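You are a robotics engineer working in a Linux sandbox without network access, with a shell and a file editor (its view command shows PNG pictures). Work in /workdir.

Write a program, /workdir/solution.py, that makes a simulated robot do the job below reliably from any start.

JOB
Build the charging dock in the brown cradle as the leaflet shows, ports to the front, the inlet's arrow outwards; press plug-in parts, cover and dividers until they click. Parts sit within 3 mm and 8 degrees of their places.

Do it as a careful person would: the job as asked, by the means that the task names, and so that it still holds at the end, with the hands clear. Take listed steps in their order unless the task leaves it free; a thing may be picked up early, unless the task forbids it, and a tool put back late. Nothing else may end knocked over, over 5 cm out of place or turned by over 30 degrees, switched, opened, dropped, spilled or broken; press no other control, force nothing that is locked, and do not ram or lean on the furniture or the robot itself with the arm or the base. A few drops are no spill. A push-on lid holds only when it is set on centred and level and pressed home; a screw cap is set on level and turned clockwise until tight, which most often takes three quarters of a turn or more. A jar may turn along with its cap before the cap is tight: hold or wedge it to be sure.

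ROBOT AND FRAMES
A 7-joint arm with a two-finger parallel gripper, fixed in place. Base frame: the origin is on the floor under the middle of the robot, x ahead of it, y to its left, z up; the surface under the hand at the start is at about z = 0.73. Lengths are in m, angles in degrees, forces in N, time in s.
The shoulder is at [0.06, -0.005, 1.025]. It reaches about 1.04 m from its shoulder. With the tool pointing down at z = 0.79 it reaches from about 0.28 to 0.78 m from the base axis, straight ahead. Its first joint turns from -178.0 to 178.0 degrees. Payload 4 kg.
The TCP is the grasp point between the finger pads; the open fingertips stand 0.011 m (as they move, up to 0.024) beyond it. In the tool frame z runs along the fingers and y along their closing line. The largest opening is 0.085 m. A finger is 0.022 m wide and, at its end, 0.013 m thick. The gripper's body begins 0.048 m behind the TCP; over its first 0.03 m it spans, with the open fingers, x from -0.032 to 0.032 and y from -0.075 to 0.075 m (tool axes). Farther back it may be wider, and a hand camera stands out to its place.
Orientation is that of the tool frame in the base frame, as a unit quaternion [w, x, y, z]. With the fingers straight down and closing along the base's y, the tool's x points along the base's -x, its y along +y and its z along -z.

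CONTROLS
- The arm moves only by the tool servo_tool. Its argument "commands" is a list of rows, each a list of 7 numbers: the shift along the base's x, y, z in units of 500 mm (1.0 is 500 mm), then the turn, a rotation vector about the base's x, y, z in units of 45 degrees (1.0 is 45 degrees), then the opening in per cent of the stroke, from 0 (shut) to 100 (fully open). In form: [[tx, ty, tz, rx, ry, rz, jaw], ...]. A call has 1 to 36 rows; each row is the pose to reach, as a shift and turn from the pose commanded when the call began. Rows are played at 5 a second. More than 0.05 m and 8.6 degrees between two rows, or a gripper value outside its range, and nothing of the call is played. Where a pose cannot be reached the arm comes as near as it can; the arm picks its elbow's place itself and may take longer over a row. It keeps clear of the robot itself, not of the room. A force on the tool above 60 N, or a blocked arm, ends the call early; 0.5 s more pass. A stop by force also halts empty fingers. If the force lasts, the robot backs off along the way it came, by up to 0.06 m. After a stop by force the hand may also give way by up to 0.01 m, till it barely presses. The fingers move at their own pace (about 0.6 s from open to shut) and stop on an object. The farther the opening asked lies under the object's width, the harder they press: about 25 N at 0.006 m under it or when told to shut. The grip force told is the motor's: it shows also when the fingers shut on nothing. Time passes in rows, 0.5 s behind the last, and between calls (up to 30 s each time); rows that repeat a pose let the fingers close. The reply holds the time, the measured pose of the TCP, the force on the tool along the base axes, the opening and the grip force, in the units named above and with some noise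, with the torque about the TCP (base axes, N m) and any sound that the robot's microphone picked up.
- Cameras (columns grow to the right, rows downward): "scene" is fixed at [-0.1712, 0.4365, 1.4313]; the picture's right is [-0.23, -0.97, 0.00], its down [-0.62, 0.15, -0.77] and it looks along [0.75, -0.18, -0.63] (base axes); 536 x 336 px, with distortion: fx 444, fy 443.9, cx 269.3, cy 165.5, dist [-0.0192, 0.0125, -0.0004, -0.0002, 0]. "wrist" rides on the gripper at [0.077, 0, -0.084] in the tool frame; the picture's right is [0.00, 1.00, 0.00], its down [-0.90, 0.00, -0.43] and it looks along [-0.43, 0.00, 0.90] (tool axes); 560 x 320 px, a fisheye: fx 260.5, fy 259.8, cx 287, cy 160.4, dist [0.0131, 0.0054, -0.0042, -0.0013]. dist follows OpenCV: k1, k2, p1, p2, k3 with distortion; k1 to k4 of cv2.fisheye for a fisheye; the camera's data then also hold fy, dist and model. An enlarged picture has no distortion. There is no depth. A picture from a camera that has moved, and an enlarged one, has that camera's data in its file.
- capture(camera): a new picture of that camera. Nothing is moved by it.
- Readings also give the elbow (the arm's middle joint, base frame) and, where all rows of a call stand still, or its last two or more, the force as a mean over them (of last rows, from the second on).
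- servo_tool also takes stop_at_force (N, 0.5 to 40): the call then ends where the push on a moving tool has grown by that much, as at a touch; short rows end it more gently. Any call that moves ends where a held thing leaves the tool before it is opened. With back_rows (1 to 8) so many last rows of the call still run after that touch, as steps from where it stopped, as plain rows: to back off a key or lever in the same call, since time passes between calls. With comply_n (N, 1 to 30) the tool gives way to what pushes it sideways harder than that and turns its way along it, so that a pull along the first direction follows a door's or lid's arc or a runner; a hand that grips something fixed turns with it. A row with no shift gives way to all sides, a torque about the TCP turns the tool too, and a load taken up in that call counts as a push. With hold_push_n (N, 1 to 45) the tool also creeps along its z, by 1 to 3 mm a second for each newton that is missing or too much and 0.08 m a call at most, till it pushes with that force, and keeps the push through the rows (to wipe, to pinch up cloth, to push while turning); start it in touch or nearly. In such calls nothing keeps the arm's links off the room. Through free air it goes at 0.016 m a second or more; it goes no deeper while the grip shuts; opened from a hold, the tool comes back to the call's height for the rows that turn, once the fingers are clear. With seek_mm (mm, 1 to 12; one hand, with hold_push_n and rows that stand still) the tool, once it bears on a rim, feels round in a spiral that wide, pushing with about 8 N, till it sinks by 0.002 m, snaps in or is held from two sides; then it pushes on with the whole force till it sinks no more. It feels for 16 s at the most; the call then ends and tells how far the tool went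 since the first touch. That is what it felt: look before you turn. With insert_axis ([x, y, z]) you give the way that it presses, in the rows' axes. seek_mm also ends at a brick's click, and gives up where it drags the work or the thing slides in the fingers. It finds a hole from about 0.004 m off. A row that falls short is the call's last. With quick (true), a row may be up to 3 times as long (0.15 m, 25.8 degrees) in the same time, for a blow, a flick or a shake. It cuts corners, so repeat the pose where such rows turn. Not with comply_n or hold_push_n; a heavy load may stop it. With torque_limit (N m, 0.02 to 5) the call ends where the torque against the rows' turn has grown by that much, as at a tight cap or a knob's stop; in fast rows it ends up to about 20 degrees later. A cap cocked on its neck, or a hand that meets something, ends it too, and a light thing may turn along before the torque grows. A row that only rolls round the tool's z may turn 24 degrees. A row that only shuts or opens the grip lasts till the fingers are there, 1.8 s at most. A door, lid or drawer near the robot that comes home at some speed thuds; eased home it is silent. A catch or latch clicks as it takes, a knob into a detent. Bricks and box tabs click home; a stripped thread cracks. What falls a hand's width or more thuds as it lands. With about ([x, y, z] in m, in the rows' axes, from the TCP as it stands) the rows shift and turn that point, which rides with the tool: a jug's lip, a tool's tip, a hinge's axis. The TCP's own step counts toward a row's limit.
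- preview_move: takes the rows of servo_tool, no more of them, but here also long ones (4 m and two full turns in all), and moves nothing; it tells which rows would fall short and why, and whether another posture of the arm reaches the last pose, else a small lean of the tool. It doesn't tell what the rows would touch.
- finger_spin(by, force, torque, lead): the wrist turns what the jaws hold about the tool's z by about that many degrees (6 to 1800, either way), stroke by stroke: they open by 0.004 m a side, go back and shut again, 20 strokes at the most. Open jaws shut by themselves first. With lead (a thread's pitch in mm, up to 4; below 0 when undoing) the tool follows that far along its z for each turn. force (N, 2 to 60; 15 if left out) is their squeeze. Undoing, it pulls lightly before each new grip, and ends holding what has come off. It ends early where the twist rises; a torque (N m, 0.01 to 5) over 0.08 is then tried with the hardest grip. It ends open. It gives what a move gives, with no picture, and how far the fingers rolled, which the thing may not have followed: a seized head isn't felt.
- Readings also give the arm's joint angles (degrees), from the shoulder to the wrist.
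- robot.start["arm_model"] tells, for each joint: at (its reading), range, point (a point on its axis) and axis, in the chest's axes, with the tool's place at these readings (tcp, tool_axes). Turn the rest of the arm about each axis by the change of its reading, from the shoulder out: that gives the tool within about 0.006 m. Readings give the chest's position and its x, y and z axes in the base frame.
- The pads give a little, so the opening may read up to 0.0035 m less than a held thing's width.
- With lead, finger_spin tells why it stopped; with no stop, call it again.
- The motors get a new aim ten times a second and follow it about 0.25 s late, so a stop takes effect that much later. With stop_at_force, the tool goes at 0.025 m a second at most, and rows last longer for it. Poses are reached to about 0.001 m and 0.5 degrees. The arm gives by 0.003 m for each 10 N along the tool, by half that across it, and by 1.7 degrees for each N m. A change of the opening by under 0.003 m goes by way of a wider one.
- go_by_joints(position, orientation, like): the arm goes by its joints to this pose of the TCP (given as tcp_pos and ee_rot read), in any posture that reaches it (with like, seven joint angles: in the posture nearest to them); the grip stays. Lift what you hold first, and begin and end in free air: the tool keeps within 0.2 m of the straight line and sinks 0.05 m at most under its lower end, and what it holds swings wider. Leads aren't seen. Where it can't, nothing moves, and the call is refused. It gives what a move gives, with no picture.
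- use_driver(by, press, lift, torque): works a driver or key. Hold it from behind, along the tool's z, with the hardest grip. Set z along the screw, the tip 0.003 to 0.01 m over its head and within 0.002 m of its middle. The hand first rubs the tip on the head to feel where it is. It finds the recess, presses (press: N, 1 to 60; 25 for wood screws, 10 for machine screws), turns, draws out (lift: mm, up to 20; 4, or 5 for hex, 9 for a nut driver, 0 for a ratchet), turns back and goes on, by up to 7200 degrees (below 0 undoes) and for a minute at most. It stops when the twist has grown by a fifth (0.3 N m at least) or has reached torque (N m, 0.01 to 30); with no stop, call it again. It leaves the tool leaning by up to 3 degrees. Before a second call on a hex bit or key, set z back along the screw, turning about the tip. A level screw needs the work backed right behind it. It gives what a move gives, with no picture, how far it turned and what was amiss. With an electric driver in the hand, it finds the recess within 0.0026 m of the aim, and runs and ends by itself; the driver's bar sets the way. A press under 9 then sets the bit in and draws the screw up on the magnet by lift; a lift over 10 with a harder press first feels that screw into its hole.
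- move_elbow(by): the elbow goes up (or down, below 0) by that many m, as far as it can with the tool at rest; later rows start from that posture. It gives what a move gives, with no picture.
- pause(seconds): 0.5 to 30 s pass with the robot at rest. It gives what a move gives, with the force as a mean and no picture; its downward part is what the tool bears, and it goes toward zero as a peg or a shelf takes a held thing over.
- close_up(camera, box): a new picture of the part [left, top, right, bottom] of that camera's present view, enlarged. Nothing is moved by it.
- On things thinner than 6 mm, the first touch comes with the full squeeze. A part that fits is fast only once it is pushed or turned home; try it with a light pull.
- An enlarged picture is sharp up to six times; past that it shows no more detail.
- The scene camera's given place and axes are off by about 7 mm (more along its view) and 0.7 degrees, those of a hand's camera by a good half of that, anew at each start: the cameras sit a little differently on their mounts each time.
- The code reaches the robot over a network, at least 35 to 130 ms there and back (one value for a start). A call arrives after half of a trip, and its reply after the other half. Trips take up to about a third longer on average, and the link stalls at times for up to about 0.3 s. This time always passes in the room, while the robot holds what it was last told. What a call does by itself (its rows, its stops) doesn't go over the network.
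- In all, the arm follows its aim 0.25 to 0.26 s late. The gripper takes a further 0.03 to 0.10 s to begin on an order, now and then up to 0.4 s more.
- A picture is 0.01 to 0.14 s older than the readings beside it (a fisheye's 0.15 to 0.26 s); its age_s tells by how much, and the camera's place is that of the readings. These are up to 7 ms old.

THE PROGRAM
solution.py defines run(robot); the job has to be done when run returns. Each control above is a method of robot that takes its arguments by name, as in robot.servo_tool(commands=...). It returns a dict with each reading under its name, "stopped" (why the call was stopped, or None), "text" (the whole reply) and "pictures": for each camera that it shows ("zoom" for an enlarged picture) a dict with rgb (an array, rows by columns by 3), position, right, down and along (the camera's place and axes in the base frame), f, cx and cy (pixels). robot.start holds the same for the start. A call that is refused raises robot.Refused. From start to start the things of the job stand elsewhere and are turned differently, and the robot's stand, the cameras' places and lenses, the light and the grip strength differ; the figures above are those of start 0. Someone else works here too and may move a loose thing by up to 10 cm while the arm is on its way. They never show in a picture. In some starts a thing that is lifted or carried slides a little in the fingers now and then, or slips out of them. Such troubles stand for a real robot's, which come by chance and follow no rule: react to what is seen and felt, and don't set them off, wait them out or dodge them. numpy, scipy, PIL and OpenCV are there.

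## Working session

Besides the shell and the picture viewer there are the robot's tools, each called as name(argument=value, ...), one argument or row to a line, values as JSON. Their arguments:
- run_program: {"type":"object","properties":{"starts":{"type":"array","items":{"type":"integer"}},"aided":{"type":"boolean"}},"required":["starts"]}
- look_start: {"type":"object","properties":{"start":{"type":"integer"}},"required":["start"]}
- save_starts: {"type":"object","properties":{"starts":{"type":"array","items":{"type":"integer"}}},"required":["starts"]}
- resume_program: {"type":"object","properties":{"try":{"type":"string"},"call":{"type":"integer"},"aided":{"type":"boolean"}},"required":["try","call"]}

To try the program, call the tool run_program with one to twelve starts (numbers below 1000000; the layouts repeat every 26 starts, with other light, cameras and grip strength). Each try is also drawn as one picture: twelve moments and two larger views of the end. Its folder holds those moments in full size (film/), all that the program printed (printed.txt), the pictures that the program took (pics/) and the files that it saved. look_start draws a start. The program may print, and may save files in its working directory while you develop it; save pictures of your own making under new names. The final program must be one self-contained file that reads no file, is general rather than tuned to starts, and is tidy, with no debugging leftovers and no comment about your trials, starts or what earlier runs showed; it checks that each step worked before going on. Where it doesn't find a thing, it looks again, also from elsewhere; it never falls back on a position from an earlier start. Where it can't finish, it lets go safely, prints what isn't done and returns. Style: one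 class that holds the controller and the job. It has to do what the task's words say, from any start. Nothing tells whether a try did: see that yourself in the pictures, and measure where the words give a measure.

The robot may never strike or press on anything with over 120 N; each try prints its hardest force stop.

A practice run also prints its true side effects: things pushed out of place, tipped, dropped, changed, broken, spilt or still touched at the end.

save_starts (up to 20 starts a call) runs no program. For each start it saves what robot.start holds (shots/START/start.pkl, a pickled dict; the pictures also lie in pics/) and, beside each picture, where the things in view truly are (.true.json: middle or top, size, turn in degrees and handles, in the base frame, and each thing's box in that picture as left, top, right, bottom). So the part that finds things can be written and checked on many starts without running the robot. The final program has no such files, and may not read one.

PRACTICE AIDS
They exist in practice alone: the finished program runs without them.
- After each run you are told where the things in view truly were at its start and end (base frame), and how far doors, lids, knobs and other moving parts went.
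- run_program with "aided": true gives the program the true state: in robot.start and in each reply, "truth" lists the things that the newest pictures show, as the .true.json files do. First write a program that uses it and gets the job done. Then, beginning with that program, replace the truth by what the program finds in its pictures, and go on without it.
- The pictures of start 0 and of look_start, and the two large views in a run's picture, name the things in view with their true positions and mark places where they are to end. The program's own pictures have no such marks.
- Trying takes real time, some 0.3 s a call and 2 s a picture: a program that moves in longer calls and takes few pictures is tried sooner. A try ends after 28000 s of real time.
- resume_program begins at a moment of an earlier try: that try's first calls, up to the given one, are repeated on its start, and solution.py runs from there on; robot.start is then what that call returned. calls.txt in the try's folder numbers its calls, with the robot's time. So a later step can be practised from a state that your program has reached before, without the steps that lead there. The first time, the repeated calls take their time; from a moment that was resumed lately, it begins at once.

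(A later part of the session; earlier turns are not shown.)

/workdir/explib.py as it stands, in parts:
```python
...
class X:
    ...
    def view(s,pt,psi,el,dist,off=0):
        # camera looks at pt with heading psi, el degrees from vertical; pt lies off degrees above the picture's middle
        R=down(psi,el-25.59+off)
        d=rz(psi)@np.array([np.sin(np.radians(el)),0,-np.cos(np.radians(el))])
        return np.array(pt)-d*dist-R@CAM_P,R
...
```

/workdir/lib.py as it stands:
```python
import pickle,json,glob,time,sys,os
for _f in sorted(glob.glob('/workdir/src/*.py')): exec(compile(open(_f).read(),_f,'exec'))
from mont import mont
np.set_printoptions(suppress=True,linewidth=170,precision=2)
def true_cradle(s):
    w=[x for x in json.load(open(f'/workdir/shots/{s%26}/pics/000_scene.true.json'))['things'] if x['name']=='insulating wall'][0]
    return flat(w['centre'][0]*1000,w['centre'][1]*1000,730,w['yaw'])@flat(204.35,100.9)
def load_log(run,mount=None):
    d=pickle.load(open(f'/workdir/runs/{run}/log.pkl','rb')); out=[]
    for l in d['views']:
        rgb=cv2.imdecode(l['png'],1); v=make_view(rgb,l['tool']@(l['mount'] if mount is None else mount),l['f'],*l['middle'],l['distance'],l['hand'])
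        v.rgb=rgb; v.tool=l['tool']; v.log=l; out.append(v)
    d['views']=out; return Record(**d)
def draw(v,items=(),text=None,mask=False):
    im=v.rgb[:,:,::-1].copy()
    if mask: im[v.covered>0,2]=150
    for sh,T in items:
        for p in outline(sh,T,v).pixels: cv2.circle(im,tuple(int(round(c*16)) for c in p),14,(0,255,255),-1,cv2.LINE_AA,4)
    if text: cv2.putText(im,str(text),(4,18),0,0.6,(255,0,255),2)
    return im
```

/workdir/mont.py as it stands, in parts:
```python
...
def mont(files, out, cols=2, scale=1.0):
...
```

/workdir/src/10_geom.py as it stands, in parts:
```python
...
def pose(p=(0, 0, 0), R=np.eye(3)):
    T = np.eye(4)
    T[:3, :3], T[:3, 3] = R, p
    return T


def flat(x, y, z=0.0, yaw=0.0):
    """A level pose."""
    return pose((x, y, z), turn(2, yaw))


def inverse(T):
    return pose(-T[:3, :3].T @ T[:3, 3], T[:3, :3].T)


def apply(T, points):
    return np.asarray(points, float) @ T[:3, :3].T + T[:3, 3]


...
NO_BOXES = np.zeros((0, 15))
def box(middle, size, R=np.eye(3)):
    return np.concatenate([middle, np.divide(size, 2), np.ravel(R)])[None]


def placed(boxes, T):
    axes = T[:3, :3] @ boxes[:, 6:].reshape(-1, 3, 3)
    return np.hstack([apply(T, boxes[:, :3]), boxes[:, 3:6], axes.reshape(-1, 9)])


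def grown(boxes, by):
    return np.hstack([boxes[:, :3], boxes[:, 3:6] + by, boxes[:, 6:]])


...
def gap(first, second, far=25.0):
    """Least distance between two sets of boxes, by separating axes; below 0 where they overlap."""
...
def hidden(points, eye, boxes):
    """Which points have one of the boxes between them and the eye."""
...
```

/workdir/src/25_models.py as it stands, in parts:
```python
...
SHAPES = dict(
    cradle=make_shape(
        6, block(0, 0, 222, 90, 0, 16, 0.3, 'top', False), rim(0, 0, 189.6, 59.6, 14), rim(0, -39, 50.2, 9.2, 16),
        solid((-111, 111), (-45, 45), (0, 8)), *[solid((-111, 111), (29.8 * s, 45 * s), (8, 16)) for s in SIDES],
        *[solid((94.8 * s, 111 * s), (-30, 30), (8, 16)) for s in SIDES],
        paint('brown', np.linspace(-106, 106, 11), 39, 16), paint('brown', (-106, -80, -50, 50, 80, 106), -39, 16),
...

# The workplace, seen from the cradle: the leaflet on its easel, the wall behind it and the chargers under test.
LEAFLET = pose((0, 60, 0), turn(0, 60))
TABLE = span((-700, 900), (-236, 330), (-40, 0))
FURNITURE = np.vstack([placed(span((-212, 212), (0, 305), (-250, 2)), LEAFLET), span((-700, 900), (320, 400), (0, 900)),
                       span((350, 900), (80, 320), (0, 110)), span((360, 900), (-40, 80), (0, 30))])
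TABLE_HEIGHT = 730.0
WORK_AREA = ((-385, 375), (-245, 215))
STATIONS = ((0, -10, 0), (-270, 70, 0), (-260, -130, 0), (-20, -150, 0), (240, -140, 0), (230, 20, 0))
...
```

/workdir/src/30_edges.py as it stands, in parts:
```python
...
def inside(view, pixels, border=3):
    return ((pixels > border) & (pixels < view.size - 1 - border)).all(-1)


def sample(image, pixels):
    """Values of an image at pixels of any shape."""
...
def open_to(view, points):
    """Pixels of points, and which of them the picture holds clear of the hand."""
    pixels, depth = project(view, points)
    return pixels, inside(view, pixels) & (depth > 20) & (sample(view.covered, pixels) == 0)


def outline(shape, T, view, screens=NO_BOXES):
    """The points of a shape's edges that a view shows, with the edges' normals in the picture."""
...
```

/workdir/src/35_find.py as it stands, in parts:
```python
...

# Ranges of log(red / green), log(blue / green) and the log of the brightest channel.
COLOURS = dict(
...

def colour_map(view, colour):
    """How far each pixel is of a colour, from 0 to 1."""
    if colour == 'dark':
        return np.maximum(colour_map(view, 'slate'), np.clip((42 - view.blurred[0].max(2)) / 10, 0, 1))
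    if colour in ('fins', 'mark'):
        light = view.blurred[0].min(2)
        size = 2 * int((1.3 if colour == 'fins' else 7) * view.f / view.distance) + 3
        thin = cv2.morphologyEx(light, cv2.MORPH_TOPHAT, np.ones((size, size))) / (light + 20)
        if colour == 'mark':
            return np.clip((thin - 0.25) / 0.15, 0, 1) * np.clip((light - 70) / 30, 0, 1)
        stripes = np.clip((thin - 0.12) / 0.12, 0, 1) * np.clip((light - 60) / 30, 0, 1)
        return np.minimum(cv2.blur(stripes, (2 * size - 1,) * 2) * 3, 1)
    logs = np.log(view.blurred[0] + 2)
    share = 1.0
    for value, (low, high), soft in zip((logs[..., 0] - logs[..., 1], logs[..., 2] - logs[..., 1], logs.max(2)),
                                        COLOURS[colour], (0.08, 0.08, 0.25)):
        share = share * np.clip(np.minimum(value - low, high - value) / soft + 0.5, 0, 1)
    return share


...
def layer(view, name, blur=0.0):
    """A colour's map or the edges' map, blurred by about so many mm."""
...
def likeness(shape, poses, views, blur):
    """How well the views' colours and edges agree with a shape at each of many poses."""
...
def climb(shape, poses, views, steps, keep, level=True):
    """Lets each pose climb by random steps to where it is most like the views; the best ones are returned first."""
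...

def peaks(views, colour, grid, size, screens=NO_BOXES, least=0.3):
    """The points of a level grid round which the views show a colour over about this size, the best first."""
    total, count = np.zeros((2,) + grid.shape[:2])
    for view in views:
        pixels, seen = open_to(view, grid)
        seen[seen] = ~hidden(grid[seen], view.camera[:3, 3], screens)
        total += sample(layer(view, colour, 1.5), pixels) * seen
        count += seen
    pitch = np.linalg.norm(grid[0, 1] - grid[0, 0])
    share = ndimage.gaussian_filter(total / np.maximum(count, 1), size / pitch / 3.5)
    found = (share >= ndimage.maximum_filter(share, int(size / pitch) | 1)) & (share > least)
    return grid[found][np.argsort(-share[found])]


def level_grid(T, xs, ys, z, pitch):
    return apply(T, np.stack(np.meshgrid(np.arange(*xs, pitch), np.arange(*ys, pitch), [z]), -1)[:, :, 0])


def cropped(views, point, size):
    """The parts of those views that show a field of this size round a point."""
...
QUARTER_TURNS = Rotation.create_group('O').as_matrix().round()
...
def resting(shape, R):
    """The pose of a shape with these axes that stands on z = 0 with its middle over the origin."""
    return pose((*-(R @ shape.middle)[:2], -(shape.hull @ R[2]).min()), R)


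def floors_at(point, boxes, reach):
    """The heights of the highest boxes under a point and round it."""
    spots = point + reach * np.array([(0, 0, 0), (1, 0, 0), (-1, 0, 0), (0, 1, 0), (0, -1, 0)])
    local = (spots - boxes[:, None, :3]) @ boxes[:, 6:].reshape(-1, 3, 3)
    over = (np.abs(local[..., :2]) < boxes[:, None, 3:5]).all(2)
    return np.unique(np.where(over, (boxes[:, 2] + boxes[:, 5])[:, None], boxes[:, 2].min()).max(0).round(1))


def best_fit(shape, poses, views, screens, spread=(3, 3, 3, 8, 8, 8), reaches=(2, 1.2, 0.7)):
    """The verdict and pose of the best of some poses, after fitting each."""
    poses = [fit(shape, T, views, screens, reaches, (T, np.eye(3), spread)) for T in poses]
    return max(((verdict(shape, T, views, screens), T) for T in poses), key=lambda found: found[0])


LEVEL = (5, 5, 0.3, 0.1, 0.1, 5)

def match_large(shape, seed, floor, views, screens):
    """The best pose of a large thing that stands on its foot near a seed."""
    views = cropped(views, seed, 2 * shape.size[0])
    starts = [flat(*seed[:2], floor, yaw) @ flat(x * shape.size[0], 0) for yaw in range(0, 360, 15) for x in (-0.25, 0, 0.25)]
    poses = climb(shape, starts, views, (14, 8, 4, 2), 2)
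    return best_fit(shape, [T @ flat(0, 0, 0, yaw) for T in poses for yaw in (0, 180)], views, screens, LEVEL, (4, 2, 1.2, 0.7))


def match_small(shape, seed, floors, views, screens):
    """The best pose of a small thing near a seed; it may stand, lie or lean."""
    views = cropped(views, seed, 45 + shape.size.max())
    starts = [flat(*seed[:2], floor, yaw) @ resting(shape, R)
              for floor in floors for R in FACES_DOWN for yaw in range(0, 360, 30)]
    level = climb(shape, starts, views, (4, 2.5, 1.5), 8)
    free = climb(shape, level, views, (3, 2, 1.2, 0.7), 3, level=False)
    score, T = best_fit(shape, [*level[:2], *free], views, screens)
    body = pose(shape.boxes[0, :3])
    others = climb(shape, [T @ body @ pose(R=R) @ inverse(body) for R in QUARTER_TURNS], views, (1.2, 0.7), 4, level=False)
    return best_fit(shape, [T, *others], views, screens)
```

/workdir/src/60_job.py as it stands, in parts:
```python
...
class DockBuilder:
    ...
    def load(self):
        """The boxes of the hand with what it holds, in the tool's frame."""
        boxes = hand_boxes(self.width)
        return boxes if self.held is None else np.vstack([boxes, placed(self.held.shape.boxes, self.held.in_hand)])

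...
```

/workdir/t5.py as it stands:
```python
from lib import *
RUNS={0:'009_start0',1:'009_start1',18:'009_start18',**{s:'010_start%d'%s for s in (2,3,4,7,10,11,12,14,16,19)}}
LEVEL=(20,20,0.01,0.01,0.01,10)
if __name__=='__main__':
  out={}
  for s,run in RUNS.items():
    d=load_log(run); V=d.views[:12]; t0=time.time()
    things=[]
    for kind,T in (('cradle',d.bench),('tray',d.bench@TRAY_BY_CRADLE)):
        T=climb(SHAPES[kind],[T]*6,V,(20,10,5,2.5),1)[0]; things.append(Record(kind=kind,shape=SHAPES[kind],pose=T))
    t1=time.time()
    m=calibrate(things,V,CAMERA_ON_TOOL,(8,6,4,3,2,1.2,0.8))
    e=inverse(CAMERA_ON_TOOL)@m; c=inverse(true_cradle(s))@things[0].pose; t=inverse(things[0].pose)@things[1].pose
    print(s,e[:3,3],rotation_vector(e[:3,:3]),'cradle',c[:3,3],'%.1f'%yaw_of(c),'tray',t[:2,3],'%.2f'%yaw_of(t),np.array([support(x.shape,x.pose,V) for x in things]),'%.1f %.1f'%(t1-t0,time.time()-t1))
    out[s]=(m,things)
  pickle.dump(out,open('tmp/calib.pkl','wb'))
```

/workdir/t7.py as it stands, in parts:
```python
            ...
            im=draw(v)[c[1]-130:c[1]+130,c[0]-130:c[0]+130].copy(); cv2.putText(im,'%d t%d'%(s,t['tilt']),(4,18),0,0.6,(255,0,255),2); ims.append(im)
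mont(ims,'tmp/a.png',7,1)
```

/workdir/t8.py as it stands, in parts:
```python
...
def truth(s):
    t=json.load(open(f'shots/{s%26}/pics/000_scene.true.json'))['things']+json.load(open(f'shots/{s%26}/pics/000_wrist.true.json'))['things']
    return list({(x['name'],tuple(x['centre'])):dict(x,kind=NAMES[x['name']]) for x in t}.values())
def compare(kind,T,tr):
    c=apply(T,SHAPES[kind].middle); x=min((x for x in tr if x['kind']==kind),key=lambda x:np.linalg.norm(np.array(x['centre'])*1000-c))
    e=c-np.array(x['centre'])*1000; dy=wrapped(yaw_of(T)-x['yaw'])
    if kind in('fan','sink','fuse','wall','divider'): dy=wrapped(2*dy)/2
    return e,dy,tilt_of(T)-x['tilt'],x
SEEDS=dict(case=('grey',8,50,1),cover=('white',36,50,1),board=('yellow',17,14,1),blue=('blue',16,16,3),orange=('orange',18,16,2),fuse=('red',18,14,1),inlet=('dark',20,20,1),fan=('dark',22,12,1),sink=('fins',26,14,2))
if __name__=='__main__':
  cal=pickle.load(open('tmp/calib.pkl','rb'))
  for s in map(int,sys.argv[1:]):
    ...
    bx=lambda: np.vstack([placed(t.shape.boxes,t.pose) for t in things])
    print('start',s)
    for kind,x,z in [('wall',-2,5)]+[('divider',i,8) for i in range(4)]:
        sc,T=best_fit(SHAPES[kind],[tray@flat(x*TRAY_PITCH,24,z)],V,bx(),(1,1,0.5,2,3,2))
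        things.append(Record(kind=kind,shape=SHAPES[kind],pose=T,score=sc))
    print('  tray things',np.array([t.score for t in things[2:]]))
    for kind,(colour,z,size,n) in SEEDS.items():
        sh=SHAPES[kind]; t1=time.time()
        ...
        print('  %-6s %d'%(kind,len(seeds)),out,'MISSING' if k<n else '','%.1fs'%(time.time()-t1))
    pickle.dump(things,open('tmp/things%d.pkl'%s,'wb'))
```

```bash
cd /workdir && python3 - <<'E'
s=open('src/35_find.py').read()
a=s.index("# Ranges of log"); b=s.index("def colour_map")
s=s[:a]+'''# Ranges of hue (degrees), of saturation plus a quarter of the brightness (per cent), and of brightness (to 255).
ANY = (-999, 999)
COLOURS = dict(
    green=((105, 162), (27, 70), ANY), brown=((12, 31), (40, 78), ANY), beige=((30, 62), (24, 56), (85, 999)),
    white=(ANY, (0, 45), (150, 999)), grey=(ANY, (0, 31), (80, 200)), slate=(ANY, (0, 28), (0, 125)),
    blue=((198, 235), (42, 999), ANY), orange=((16, 37), (76, 999), ANY), red=((-12, 14), (52, 999), ANY),
    yellow=((37, 64), (62, 999), ANY), gold=((31, 52), (42, 85), ANY), teal=((160, 192), (36, 999), ANY))


'''+s[b:]
a=s.index("    logs = np.log(view.blurred[0] + 2)"); b=s.index("        share = share * np.clip")
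s=s[:a]+'''    hue, saturation, brightness = cv2.split(cv2.cvtColor(view.blurred[0], cv2.COLOR_RGB2HSV))
    share = 1.0
    for value, (low, high), soft in zip(((hue + 30) % 360 - 30, 100 * saturation + brightness / 10, brightness),
                                        COLOURS[colour], (5, 8, 25)):
'''+s[b:]
s=s.replace("(0, 45), (150","(-9, 45), (150").replace("(0, 31), (80, 200)","(-9, 31), (80, 200)").replace("(0, 28), (0, 125)","(-9, 28), (-99, 125)")
open('src/35_find.py','w').write(s)
s=open('t8.py').read()
s=s.replace("inlet=('dark',20,20,1),fan=('dark',22,12,1)","inlet=('dark',22,20,1),fan=('slate',30,12,1)")
open('t8.py','w').write(s)
s=open('src/25_models.py').read()
s=s.replace("WORK_AREA = ((-385, 375), (-245, 215))","WORK_AREA = ((-372, 365), (-236, 215))")
open('src/25_models.py','w').write(s)
E
export OMP_NUM_THREADS=1 OPENBLAS_NUM_THREADS=1; python3 t5.py | cut -c1-150; (python3 t8.py 0 1 3 > tmp/o1.txt &  python3 t8.py 12 2 4 > tmp/o2.txt; wait); cat tmp/o1.txt tmp/o2.txt
```

```text
0 [-0.55 -0.19 -1.99] [-0.06  0.04  0.23] cradle [ 0.58  0.33 -0.03] 0.0 tray [-110.65 -125.12] 0.05 [0.71 0.7 ] 4.6 0.4
1 [ 2.18  2.37 -5.16] [-0.4   0.03 -0.09] cradle [-0.52 -0.42 -0.  ] -0.0 tray [-110.37 -125.08] 0.05 [0.66 0.75] 4.0 0.4
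18 [-0.3   0.87  1.75] [-0.51  0.89 -0.12] cradle [12.9  -3.28  0.  ] 1.1 tray [-125.64 -120.65] -1.44 [0.7  0.77] 4.0 0.4
2 [-4.11 -2.07 -3.85] [0.16 0.13 0.03] cradle [ 0.37  0.15 -0.  ] -0.0 tray [-109.97 -125.23] 0.05 [0.76 0.73] 3.3 0.3
3 [-1.34  4.11 -2.48] [-0.26 -0.11  0.25] cradle [-0.37  0.09 -0.01] 0.1 tray [-110.08 -125.02] -0.07 [0.82 0.86] 3.2 0.3
4 [-5.27  0.88 -0.89] [ 0.22 -0.28 -0.25] cradle [-0.55  0.85 -0.01] 0.1 tray [-110.34 -125.12] 0.06 [0.73 0.8 ] 3.2 0.4
7 [ 3.81 -1.32 -0.84] [ 0.19  0.05 -0.17] cradle [22.96  2.89 -0.01] -0.9 tray [-131.31 -130.66] 0.72 [0.7  0.77] 3.3 0.3
10 [ 1.25 -1.35 -1.85] [ 0.6   0.39 -0.1 ] cradle [-0.52  0.98 -0.03] -0.1 tray [-109.74 -125.11] -0.05 [0.71 0.7 ] 3.5 0.5
11 [-2.65 -3.68  1.  ] [-0.1  -0.23  0.24] cradle [-0.52  0.15  0.01] -0.0 tray [-110.14 -125.14] 0.01 [0.79 0.81] 3.4 0.3
12 [ 3.98 -5.92  1.76] [-0.52 -0.02  0.1 ] cradle [-0.76  0.25 -0.01] -0.0 tray [-110.13 -124.97] 0.04 [0.83 0.86] 3.3 0.4
14 [ 2.47  0.07 -1.04] [-0.21  0.24  0.11] cradle [0.18 0.16 0.  ] -0.1 tray [-110.01 -125.03] 0.02 [0.85 0.84] 3.0 0.3
16 [2.06 3.58 1.49] [0.11 0.61 0.02] cradle [-1.2   0.96  0.02] 0.2 tray [-110.17 -125.1 ] -0.08 [0.78 0.77] 3.5 0.4
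19 [ 2.11  1.69 -6.6 ] [ 0.26 -0.05 -0.02] cradle [ 0.01  0.35 -0.01] 0.0 tray [-110.27 -125.21] -0.05 [0.68 0.68] 2.9 0.3
start 0
  tray things [0.91 0.41 0.43 0.42 0.48]
  case   1  [0.87 e0.6 y0 t0]  2.8s
  cover  10  [0.79 e0.7 y180 t0 BAD(t0)] 0.79 0.79 0.27  5.4s
  board  2  [0.77 e0.8 y-0 t0] 0.00  3.9s
  blue   6  [0.83 e2.1 y-0 t-1 BAD(t23)] [0.78 e0.7 y-1 t-0] [0.73 e1.6 y-1 t-1] 0.66 0.55 0.51  10.6s
  orange 12  [0.81 e0.5 y1 t0] [0.73 e0.2 y-0 t1] 0.58 0.32 0.32  9.3s
  fuse   2  [0.79 e1.3 y0 t2] 0.44  4.7s
  inlet  30  0.76 0.68 [0.59 e264.0 y76 t155 BAD(t0)] 0.39  6.7s
  fan    38  0.64 [0.50 e411.4 y34 t11 BAD(t0)] 0.50 0.45  5.9s
  sink   26  [0.88 e1.0 y0 t0] [0.85 e1.6 y-0 t1] 0.58 0.46 0.00  8.1s
start 1
  tray things [0.83 0.52 0.51 0.67 0.63]
  case   4  [0.80 e0.6 y-0 t0] 0.29 0.20 0.19  5.4s
  cover  13  [0.91 e0.9 y-180 t0 BAD(t0)] 0.91 0.91 0.08  5.2s
  board  3  [0.81 e0.7 y-0 t0] 0.25 0.00  4.5s
  blue   7  [0.84 e1.0 y2 t-2] [0.82 e1.0 y2 t2] 0.75 0.52 0.51 0.47 MISSING 7.6s
  orange 5  [0.78 e0.2 y-2 t1] [0.69 e0.8 y-0 t2] 0.51 0.45 0.44  5.4s
  fuse   2  [0.75 e1.7 y-0 t1] 0.50  3.9s
  inlet  40  0.56 [0.44 e41.8 y28 t117 BAD(t0)] 0.43 0.40  7.3s
  fan    51  0.52 [0.46 e342.4 y27 t90 BAD(t0)] 0.46 0.35  6.3s
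  sink   14  [0.87 e1.5 y-0 t1] [0.72 e3.8 y2 t7 BAD(t0)] 0.56 0.54 0.00  7.1s
start 3
  tray things [0.87 0.8  0.72 0.8  0.82]
  case   7  [0.87 e0.7 y-0 t0] 0.37 0.28 0.19  5.0s
  cover  13  [0.92 e0.7 y-0 t0] 0.92 0.92 0.26  5.4s
  board  3  [0.84 e0.2 y0 t0] 0.30 0.00  5.7s
  blue   6  [0.83 e0.4 y0 t-1] [0.81 e0.7 y-1 t-0] [0.79 e0.2 y-0 t1] 0.58 0.58 0.53  11.7s
  orange 7  [0.83 e0.8 y-0 t-0] [0.75 e0.6 y-24 t-1 BAD(t90)] 0.64 0.57 0.53  9.8s
  fuse   2  [0.77 e0.7 y1 t1] 0.42  5.2s
  inlet  28  [0.90 e0.5 y0 t0] 0.71 0.68 0.55  6.8s
  fan    49  [0.63 e436.3 y-56 t88 BAD(t0)] 0.61 0.59 0.43  5.4s
  sink   31  [0.92 e1.0 y-0 t0] [0.89 e1.4 y-0 t2] 0.62 0.55 0.46  8.7s
start 12
  tray things [0.89 0.79 0.73 0.72 0.82]
  case   6  [0.91 e0.5 y-0 t0] 0.32 0.26 0.25  5.7s
  cover  17  [0.90 e1.4 y-180 t0 BAD(t0)] 0.86 0.41 0.11  5.0s
  board  1  [0.84 e0.5 y-0 t0]  2.8s
  blue   6  [0.88 e0.4 y-0 t-0] [0.86 e0.2 y1 t-0] [0.83 e0.5 y1 t-0] 0.60 0.55 0.53  8.3s
  orange 5  [0.77 e0.3 y-0 t-0] 0.70 0.64 0.55 [0.53 e321.8 y-141 t4 BAD(t1)]  8.8s
  fuse   2  [0.82 e1.1 y-0 t0] 0.55  3.3s
  inlet  27  0.86 [0.84 e0.5 y-1 t0] 0.64 0.51  6.1s
  fan    40  [0.86 e0.5 y-1 t0] 0.79 0.57 0.52  5.2s
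  sink   32  [0.92 e1.1 y0 t0] [0.88 e2.7 y-0 t3 BAD(t0)] 0.62 0.55 0.52  7.2s
start 2
  tray things [0.67 0.76 0.77 0.76 0.69]
  case   8  [0.86 e0.7 y-0 t0] 0.86 0.46 0.26  6.3s
  cover  12  [0.96 e0.8 y0 t0] 0.96 0.94 0.22  4.2s
  board  2  [0.76 e1.3 y0 t0] 0.00  2.6s
  blue   6  [0.78 e0.5 y-0 t-0] 0.76 [0.72 e1.3 y-0 t4] 0.59 0.42 0.39 MISSING 8.1s
  orange 5  [0.71 e1.3 y-0 t-0] [0.69 e1.2 y1 t0] 0.44 0.43 0.41  4.5s
  fuse   2  [0.76 e0.8 y-0 t-1] 0.50  3.1s
  inlet  34  0.83 [0.50 e70.1 y43 t125 BAD(t0)] 0.50 0.39  4.7s
  fan    45  0.70 [0.59 e745.5 y-61 t66 BAD(t0)] 0.50 0.48  4.3s
  sink   31  [0.83 e2.0 y1 t4] [0.62 e177.1 y43 t91 BAD(t0)] 0.00 0.00 0.00  7.6s
start 4
  tray things [0.85 0.78 0.75 0.66 0.72]
  case   6  [0.81 e0.2 y-0 t0] 0.41 0.31 0.30  7.3s
  cover  11  [0.93 e0.7 y-180 t0 BAD(t0)] 0.92 0.92 0.58  7.4s
  board  3  [0.77 e0.4 y0 t0] 0.08 0.00  4.2s
  blue   6  [0.87 e1.0 y1 t2] [0.77 e0.7 y1 t0] [0.68 e0.5 y-0 t0] 0.57 0.48 0.44  8.1s
  orange 5  [0.82 e0.7 y-0 t-0] [0.78 e0.7 y1 t0] 0.52 0.47 0.46  8.4s
  fuse   2  [0.76 e0.9 y-1 t0] 0.46  4.3s
  inlet  38  0.73 0.61 [0.44 e321.9 y-66 t93 BAD(t0)] 0.29  7.4s
  fan    68  0.65 [0.58 e238.2 y89 t80 BAD(t0)] 0.57 0.47  6.2s
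  sink   17  [0.88 e0.9 y0 t1] [0.85 e0.9 y0 t0] 0.56 0.54 0.00  7.6s
```

```bash
cd /workdir && cat > t10.py <<'E'
from t8 import *
cal=pickle.load(open('tmp/calib.pkl','rb')); ims=[]
for s in map(int,sys.argv[2:]):
    m,things=cal[s]; d=load_log(RUNS[s],m); V=d.views[:12]; bench=things[0].pose
    th=pickle.load(open('tmp/things%d.pkl'%s,'rb')); scr=np.vstack([placed(FURNITURE,bench)]+[grown(placed(t.shape.boxes,t.pose),1) for t in th if t.kind in('cradle','tray','wall','divider','case','cover','board')])
    for cz in sys.argv[1].split(','):
        colour,z=cz.split(':'); grid=level_grid(bench,*WORK_AREA,float(z),2)
        total,count=np.zeros((2,)+grid.shape[:2]); lo=np.ones(grid.shape[:2])
        for view in V:
            pixels,seen=open_to(view,grid); seen[seen]=~hidden(grid[seen],view.camera[:3,3],scr)
            val=sample(layer(view,colour,1.5),pixels); total+=val*seen; count+=seen; lo=np.where(seen,np.minimum(lo,val),lo)
        im=np.dstack([(count==0)*120+(count==1)*60,lo*(count>0)*255,total/np.maximum(count,1)*255]).astype(np.uint8)[::-1].copy(); cv2.putText(im,'%d %s'%(s,cz),(2,14),0,0.5,(255,255,255),1); ims.append(im)
mont(ims,'tmp/a.png',len(sys.argv[1].split(',')),1.3)
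E
python3 t10.py slate:30,mark:26,fins:26 0 1 2 3
```

```text
(no output)
```

View /workdir/tmp/a.png

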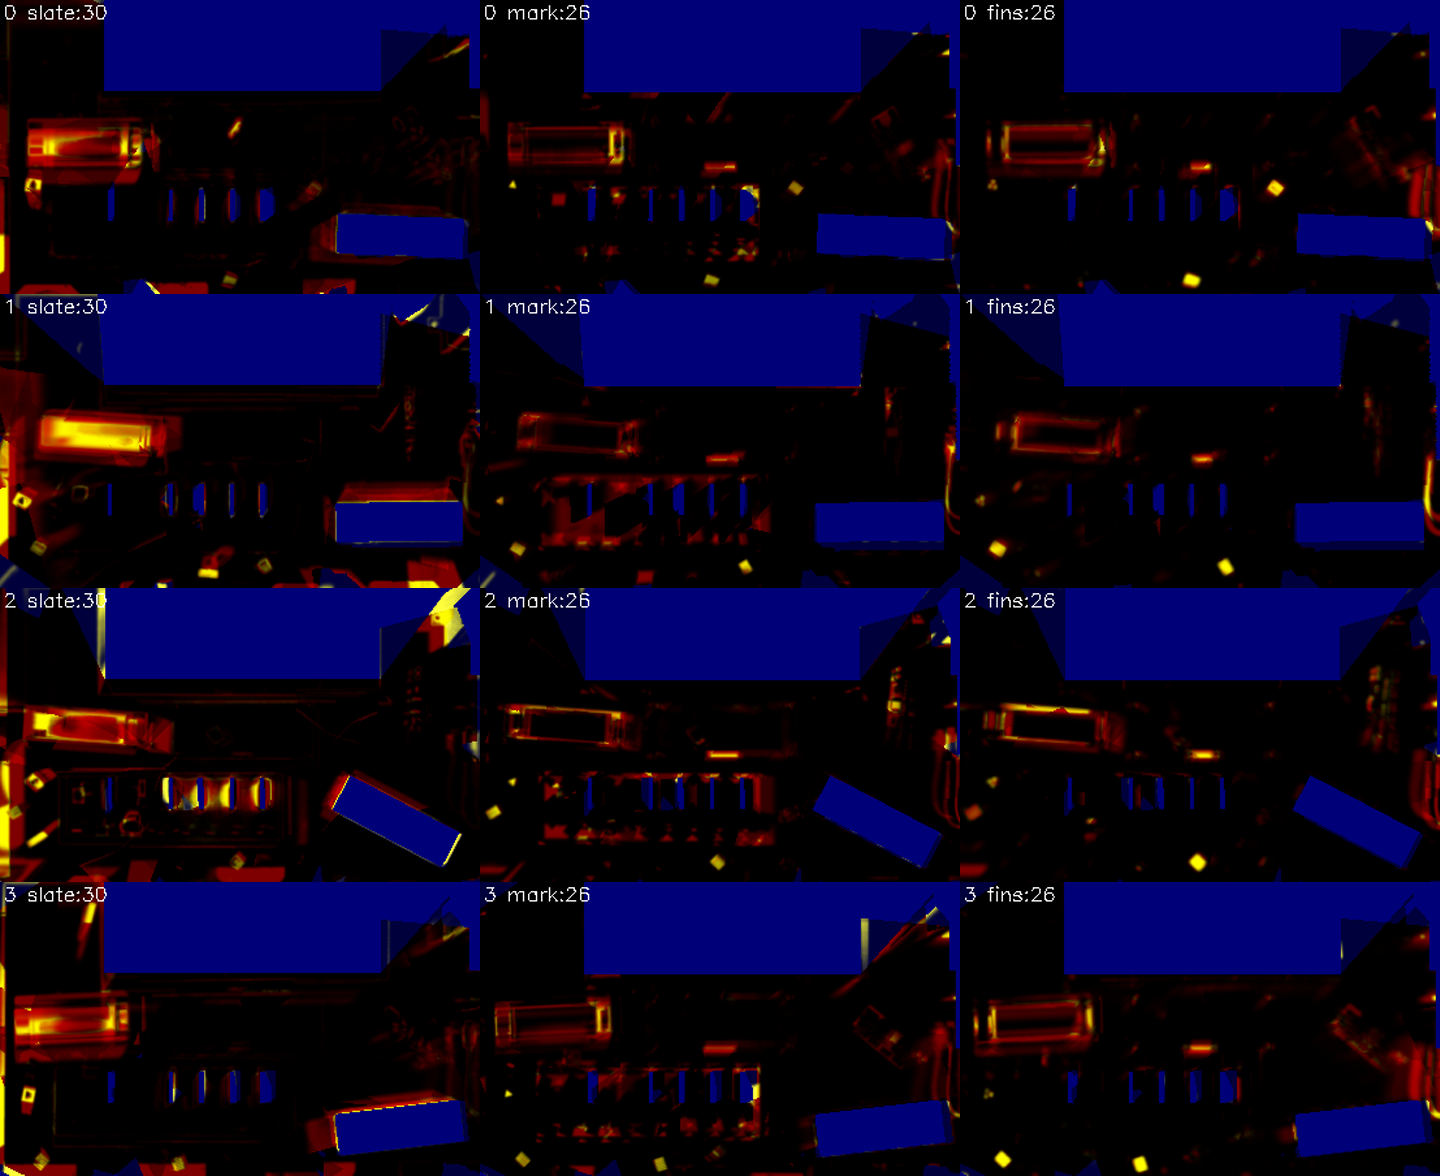

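```bash
cd /workdir && python3 - <<'E'
s=open('src/35_find.py').read()
a=s.index("def peaks"); b=s.index("def level_grid")
s=s[:a]+'''def peaks(views, colour, grid, size, screens=NO_BOXES, least=0.15):
    """The points of a level grid round which the views show a colour over about this size, the best first."""
    total, count = np.zeros((2,) + grid.shape[:2])
    for view in views:
        pixels, seen = open_to(view, grid)
        seen[seen] = ~hidden(grid[seen], view.camera[:3, 3], screens)
        total += sample(layer(view, colour, 1.5), pixels) * seen
        count += seen
    share, width = total / (count + 0.3), size / np.linalg.norm(grid[0, 1] - grid[0, 0])
    share = ndimage.gaussian_filter(share, width / 3.5) - 0.7 * ndimage.gaussian_filter(share, width)
    found = (share >= ndimage.maximum_filter(share, int(width) | 1)) & (share > least)
    return grid[found][np.argsort(-share[found])]


'''+s[b:]
a=s.index("def floors_at"); b=s.index("def best_fit")
s=s[:a]+'''def plumb(points, boxes):
    """For each box and each point, whether the point lies over or under the box."""
    axes = boxes[:, 6:].reshape(-1, 3, 3)
    local = ((points - boxes[:, None, :3]) * (1, 1, 0)) @ axes
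    return (np.abs(local) < boxes[:, None, 3:6]).all(2)


def floors_at(point, boxes, reach):
    """The heights of the highest of some level boxes under a point and round it."""
    spots = point + reach * np.array([(0, 0, 0), (1, 0, 0), (-1, 0, 0), (0, 1, 0), (0, -1, 0)])
    tops = boxes[:, 2] + boxes[:, 5]
    return np.unique(np.where(plumb(spots, boxes), tops[:, None], tops.min()).max(0).round(1))


'''+s[b:]
a=s.index("def match_large")
s=s[:a]+'''def match_large(shape, seed, floor, views, screens):
    """The verdict and best pose of a large thing that stands on its foot near a seed."""
    starts = [flat(*seed[:2], floor, yaw) @ flat(x * shape.size[0], 0)
              for yaw in range(0, 360, 15) for x in (-0.25, 0, 0.25)]
    poses = [T @ flat(0, 0, 0, yaw) for T in climb(shape, starts, views, (14, 8, 4, 2), 2) for yaw in (0, 180)]
    return best_fit(shape, poses, views, screens, LEVEL, (4, 2, 1.2, 0.7))


def match_small(shape, starts, views, screens):
    """The verdict and best pose of a small thing that may stand, lie or lean near some starting poses."""
    level = climb(shape, starts, views, (4, 2.5, 1.5), 8)
    free = climb(shape, level, views, (3, 2, 1.2, 0.7), 3, level=False)
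    T, body = best_fit(shape, [*level[:2], *free], views, screens)[1], pose(shape.boxes[0, :3])
    others = [T @ body @ pose(R=R) @ inverse(body) for R in QUARTER_TURNS]
    return best_fit(shape, [T, *climb(shape, others, views, (1.2, 0.7), 4, level=False)], views, screens)


def search(kind, count, views, area, ground, loose, screens):
    """Up to count things of a kind within a level grid, as (verdict, pose), the best first.

    ground holds the boxes that they may stand on, loose those of the other things.
    """
    shape, (colour, height, size) = SHAPES[kind], SIGNS_OF[kind]
    seeds = peaks(views, colour, area + (0, 0, height), size, screens)
    seeds = seeds[~plumb(seeds, grown(loose, 2)).any(0)]
    if kind in LARGE:
        found = [match_large(shape, seed, floor, cropped(views, seed, 2 * shape.size[0]), screens)
                 for seed in seeds[:3] for floor in floors_at(seed, ground, 0)]
    else:
        trials = []
        for seed in seeds[:16]:
            near = cropped(views, seed, 45 + shape.size.max())
            starts = np.array([flat(*seed[:2], floor, yaw) @ resting(shape, R) for floor in floors_at(seed, ground, 10)
                               for R in FACES_DOWN for yaw in range(0, 360, 30)])
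            first = starts[np.argsort(-likeness(shape, starts, near, 3))[:8]]
            trials.append((likeness(shape, climb(shape, first, near, (4, 2), 1), near, 1)[0], starts, near))
        trials.sort(key=lambda trial: -trial[0])
        found = [match_small(shape, starts, near, screens) for _, starts, near in trials[:count + 2]]
    kept = []
    for score, T in sorted(found, key=lambda f: -f[0]):
        if len(kept) < count and gap(placed(shape.boxes, T), loose) > -3:
            kept.append((score, T))
            loose = np.vstack([loose, placed(shape.boxes, T)])
    return kept
'''
s=s.replace("teal=((160, 192)","teal=((156, 192)")
open('src/35_find.py','w').write(s)
s=open('src/25_models.py').read()
s=s.replace("# The workplace, seen","""LARGE = ('case', 'cover', 'board')

# What gives each kind away: a colour, at about this height and over about this size.
SIGNS_OF = dict(cover=('white', 36, 50), case=('grey', 8, 50), board=('yellow', 17, 14), blue=('blue', 17, 16),
                orange=('orange', 20, 16), fuse=('red', 20, 14), inlet=('dark', 24, 20), fan=('slate', 30, 13),
                sink=('fins', 27, 14), wall=('yellow', 8, 20), divider=('teal', 10, 25))

# The workplace, seen""")
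open('src/25_models.py','w').write(s)
s=open('t8.py').read()
a=s.index("    for kind,(colour,z,size,n)")
s=s[:a]+'''    ground=np.vstack([placed(TABLE,bench)]+[placed(t.shape.boxes,t.pose) for t in things[:2]])
    for kind,n in dict(cover=1,case=1,board=1,blue=3,orange=2,fuse=1,inlet=1,fan=1,sink=2).items():
        sh=SHAPES[kind]; t1=time.time(); out=''
        res=search(kind,n+1,V,level_grid(bench,*WORK_AREA,0,3),ground,np.vstack([placed(t.shape.boxes,t.pose) for t in things[2:]]),np.vstack([furn,bx()]))
        for sc,T in res[:n]:
            things.append(Record(kind=kind,shape=sh,pose=T,score=sc)); e,dy,dt,x=compare(kind,T,tr)
            bad=np.linalg.norm(e)>2.5 or abs(dy)>5 or abs(dt)>6
            out+=' %.2f'%sc+('(e%.1f y%.0f t%.0f BAD t%d)'%(np.linalg.norm(e),dy,dt,x['tilt']) if bad else '')
        print(' %s%s%s%s;'%(kind,out,' [%.2f]'%res[n][0] if len(res)>n else '',' MISSING' if len(res)<n else ''),end='')
        for v in V: v.layers={}
    print(' %.0fs'%(time.time()-t0))
    pickle.dump(things,open('tmp/things%d.pkl'%s,'wb'))
'''
s=s.replace("    print('start',s)\n","").replace("print('  tray things',np.array([t.score for t in things[2:]]))","print('start',s,np.array([t.score for t in things[2:]]),end='')")
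open('t8.py','w').write(s)
E
cat > all8.sh <<'E'
export OMP_NUM_THREADS=1 OPENBLAS_NUM_THREADS=1; (python3 t8.py 0 1 3 7 10 11 19 > tmp/o1.txt 2>&1 &  python3 t8.py 12 2 4 14 16 18 > tmp/o2.txt 2>&1; wait); cat tmp/o1.txt tmp/o2.txt
E
bash all8.sh
```

```text
start 0 [0.91 0.58 0.46 0.43 0.53] cover 0.79(e0.7 y180 t0 BAD t0); case 0.87 [0.15]; board 0.77 [0.00]; blue 0.78 0.73 0.61(e4.4 y173 t65 BAD t23); orange 0.81 0.73 [0.48]; fuse 0.79; inlet 0.89 [0.61]; fan 0.70 [0.65]; sink 0.88 0.83 [0.58]; 63s
start 1 [0.83 0.59 0.53 0.74 0.66] cover 0.91; case 0.80 [0.30]; board 0.81 [0.00]; blue 0.84 0.82 0.75; orange 0.78 0.69 [0.51]; fuse 0.77; inlet 0.76 [0.60]; fan 0.81 [0.69]; sink 0.87 0.72(e3.8 y2 t7 BAD t0) [0.57]; 49s
start 3 [0.87 0.82 0.75 0.8  0.85] cover 0.92; case 0.87 [0.26]; board 0.84 [0.00]; blue 0.83 0.81 0.79; orange 0.83 0.75(e0.6 y-24 t-1 BAD t90) [0.53]; fuse 0.77; inlet 0.90 [0.63]; fan 0.82 [0.63]; sink 0.92 0.89 [0.64]; 66s
start 7 [0.9  0.77 0.46 0.53 0.73] cover 0.84(e0.9 y180 t0 BAD t0); case 0.78 [0.35]; board 0.66; blue 0.89 0.75 MISSING; orange 0.75 0.68 [0.53]; fuse 0.71; inlet 0.73 [0.59]; fan 0.73 [0.50]; sink 0.85 0.59(e507.4 y14 t-71 BAD t90) [0.00]; 67s
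start 10 [0.75 0.74 0.67 0.66 0.73] cover 0.86; case 0.82 [0.41]; board 0.69 [0.00]; blue 0.79 0.74 0.69; orange 0.73 0.73 [0.36]; fuse 0.74; inlet 0.85 [0.52]; fan 0.85 [0.53]; sink 0.87 0.82 [0.63]; 63s
start 11 [0.88 0.69 0.6  0.54 0.73] cover 0.88; case 0.84 [0.48]; board 0.84 [0.20]; blue 0.84 0.82 0.76; orange 0.84 0.66(e6.5 y-179 t178 BAD t1) [0.54]; fuse 0.69(e7.5 y2 t-58 BAD t63); inlet 0.82 [0.50]; fan 0.83 [0.54]; sink 0.80 0.76(e2.7 y5 t25 BAD t0) [0.62]; 64s
start 19 [0.72 0.79 0.77 0.69 0.78] cover 0.89; case 0.83 [0.38]; board 0.79 [0.00]; blue 0.76 0.74 0.72; orange 0.81 0.72 [0.54]; fuse 0.71; inlet 0.62(e338.1 y110 t89 BAD t0) [0.55]; fan 0.84 [0.57]; sink 0.70 0.69 [0.55]; 63s
start 12 [0.89 0.79 0.74 0.73 0.82] cover 0.90; case 0.91 [0.33]; board 0.84; blue 0.88 0.86 0.83; orange 0.77 0.70(e6.0 y-180 t45 BAD t43) [0.53]; fuse 0.83; inlet 0.84 [0.64]; fan 0.86 [0.52]; sink 0.92 0.88(e2.7 y-0 t3 BAD t0) [0.62]; 52s
start 2 [0.67 0.76 0.77 0.76 0.7 ] cover 0.96 [0.36]; case 0.86 [0.44]; board 0.76 [0.00]; blue 0.78 0.76 0.72; orange 0.71 0.69 [0.68]; fuse 0.76; inlet 0.81 [0.47]; fan 0.87(e2.9 y-1 t0 BAD t0) [0.50]; sink 0.83 0.72(e5.7 y-12 t45 BAD t0) [0.58]; 50s
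start 4 [0.85 0.78 0.75 0.7  0.76] cover 0.93(e0.7 y-180 t0 BAD t0); case 0.81 [0.32]; board 0.77 [0.00]; blue 0.87 0.77 0.68; orange 0.82 0.78 [0.51]; fuse 0.76; inlet 0.84 [0.64]; fan 0.85 [0.62]; sink 0.88 0.85 [0.59]; 62s
start 14 [0.89 0.81 0.79 0.78 0.84] cover 0.90(e0.3 y-180 t0 BAD t0); case 0.85 [0.38]; board 0.87 [0.00]; blue 0.83 0.78 0.74; orange 0.79(e677.7 y119 t1 BAD t1) 0.77 [0.62]; fuse 0.73; inlet 0.83 [0.44]; fan 0.81 [0.54]; sink 0.91 0.85 [0.63]; 59s
start 16 [0.87 0.78 0.84 0.79 0.79] cover 0.96(e1.2 y180 t0 BAD t0); case 0.84 [0.40]; board 0.85 [0.00]; blue 0.84 0.80 0.79; orange 0.86 0.68; fuse 0.75; inlet 0.83 [0.61]; fan 0.81 [0.67]; sink 0.91 0.88 [0.54]; 60s
start 18 [0.7  0.72 0.53 0.69 0.81] cover 0.90 [0.26]; case 0.80 [0.33]; board 0.81 [0.00]; blue 0.84 0.75 0.74; orange 0.88 0.70 [0.53]; fuse 0.76; inlet 0.77(e1.5 y-179 t179 BAD t0) [0.70]; fan 0.76 [0.49]; sink 0.81 0.71 [0.58]; 68s
```

```bash
cd /workdir && cat > t10.py <<'E'
from t8 import *
cal=pickle.load(open('tmp/calib.pkl','rb')); ims=[]
for a in sys.argv[1:]:
    s,kind,tilt=a.split(':'); s=int(s)
    m,things=cal[s]; d=load_log(RUNS[s],m); V=d.views[:12]; th=pickle.load(open('tmp/things%d.pkl'%s,'rb'))
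    xs=[x for x in truth(s) if x['kind']==kind and x['tilt']==int(tilt)]
    err=lambda x:min([np.linalg.norm(apply(t.pose,t.shape.middle)-np.array(x['centre'])*1000) for t in th if t.kind==kind])
    x=max(xs,key=err); c=np.array(x['centre'])*1000; k=0
    for v in V:
        px,ok=open_to(v,c[None])
        if ok[0] and k<4 and inside(v,px,20)[0]:
            im=cv2.copyMakeBorder(draw(v),60,60,60,60,0); u,w=px[0].astype(int); im=cv2.resize(im[w+20:w+100,u+20:u+100],None,fx=2.5,fy=2.5,interpolation=cv2.INTER_CUBIC)
            for t in th:
                if t.kind==kind:
                    for p in outline(t.shape,t.pose,v).pixels: cv2.circle(im,tuple(int(q) for q in ((p-(u-40,w-40))+.5)*2.5),1,(0,255,255),-1)
            cv2.putText(im,a,(2,14),0,0.5,(255,0,255),1); ims.append(im); k+=1
    ims+=[np.zeros((200,200,3),np.uint8)]*(4-k)
mont(ims,'tmp/a.png',8,1)
E
python3 t10.py 7:sink:90 7:blue:90 19:inlet:0 11:orange:1 12:orange:43 0:blue:23 2:sink:0 11:fuse:63 18:inlet:0 11:sink:0
```

```text
(no output)
```

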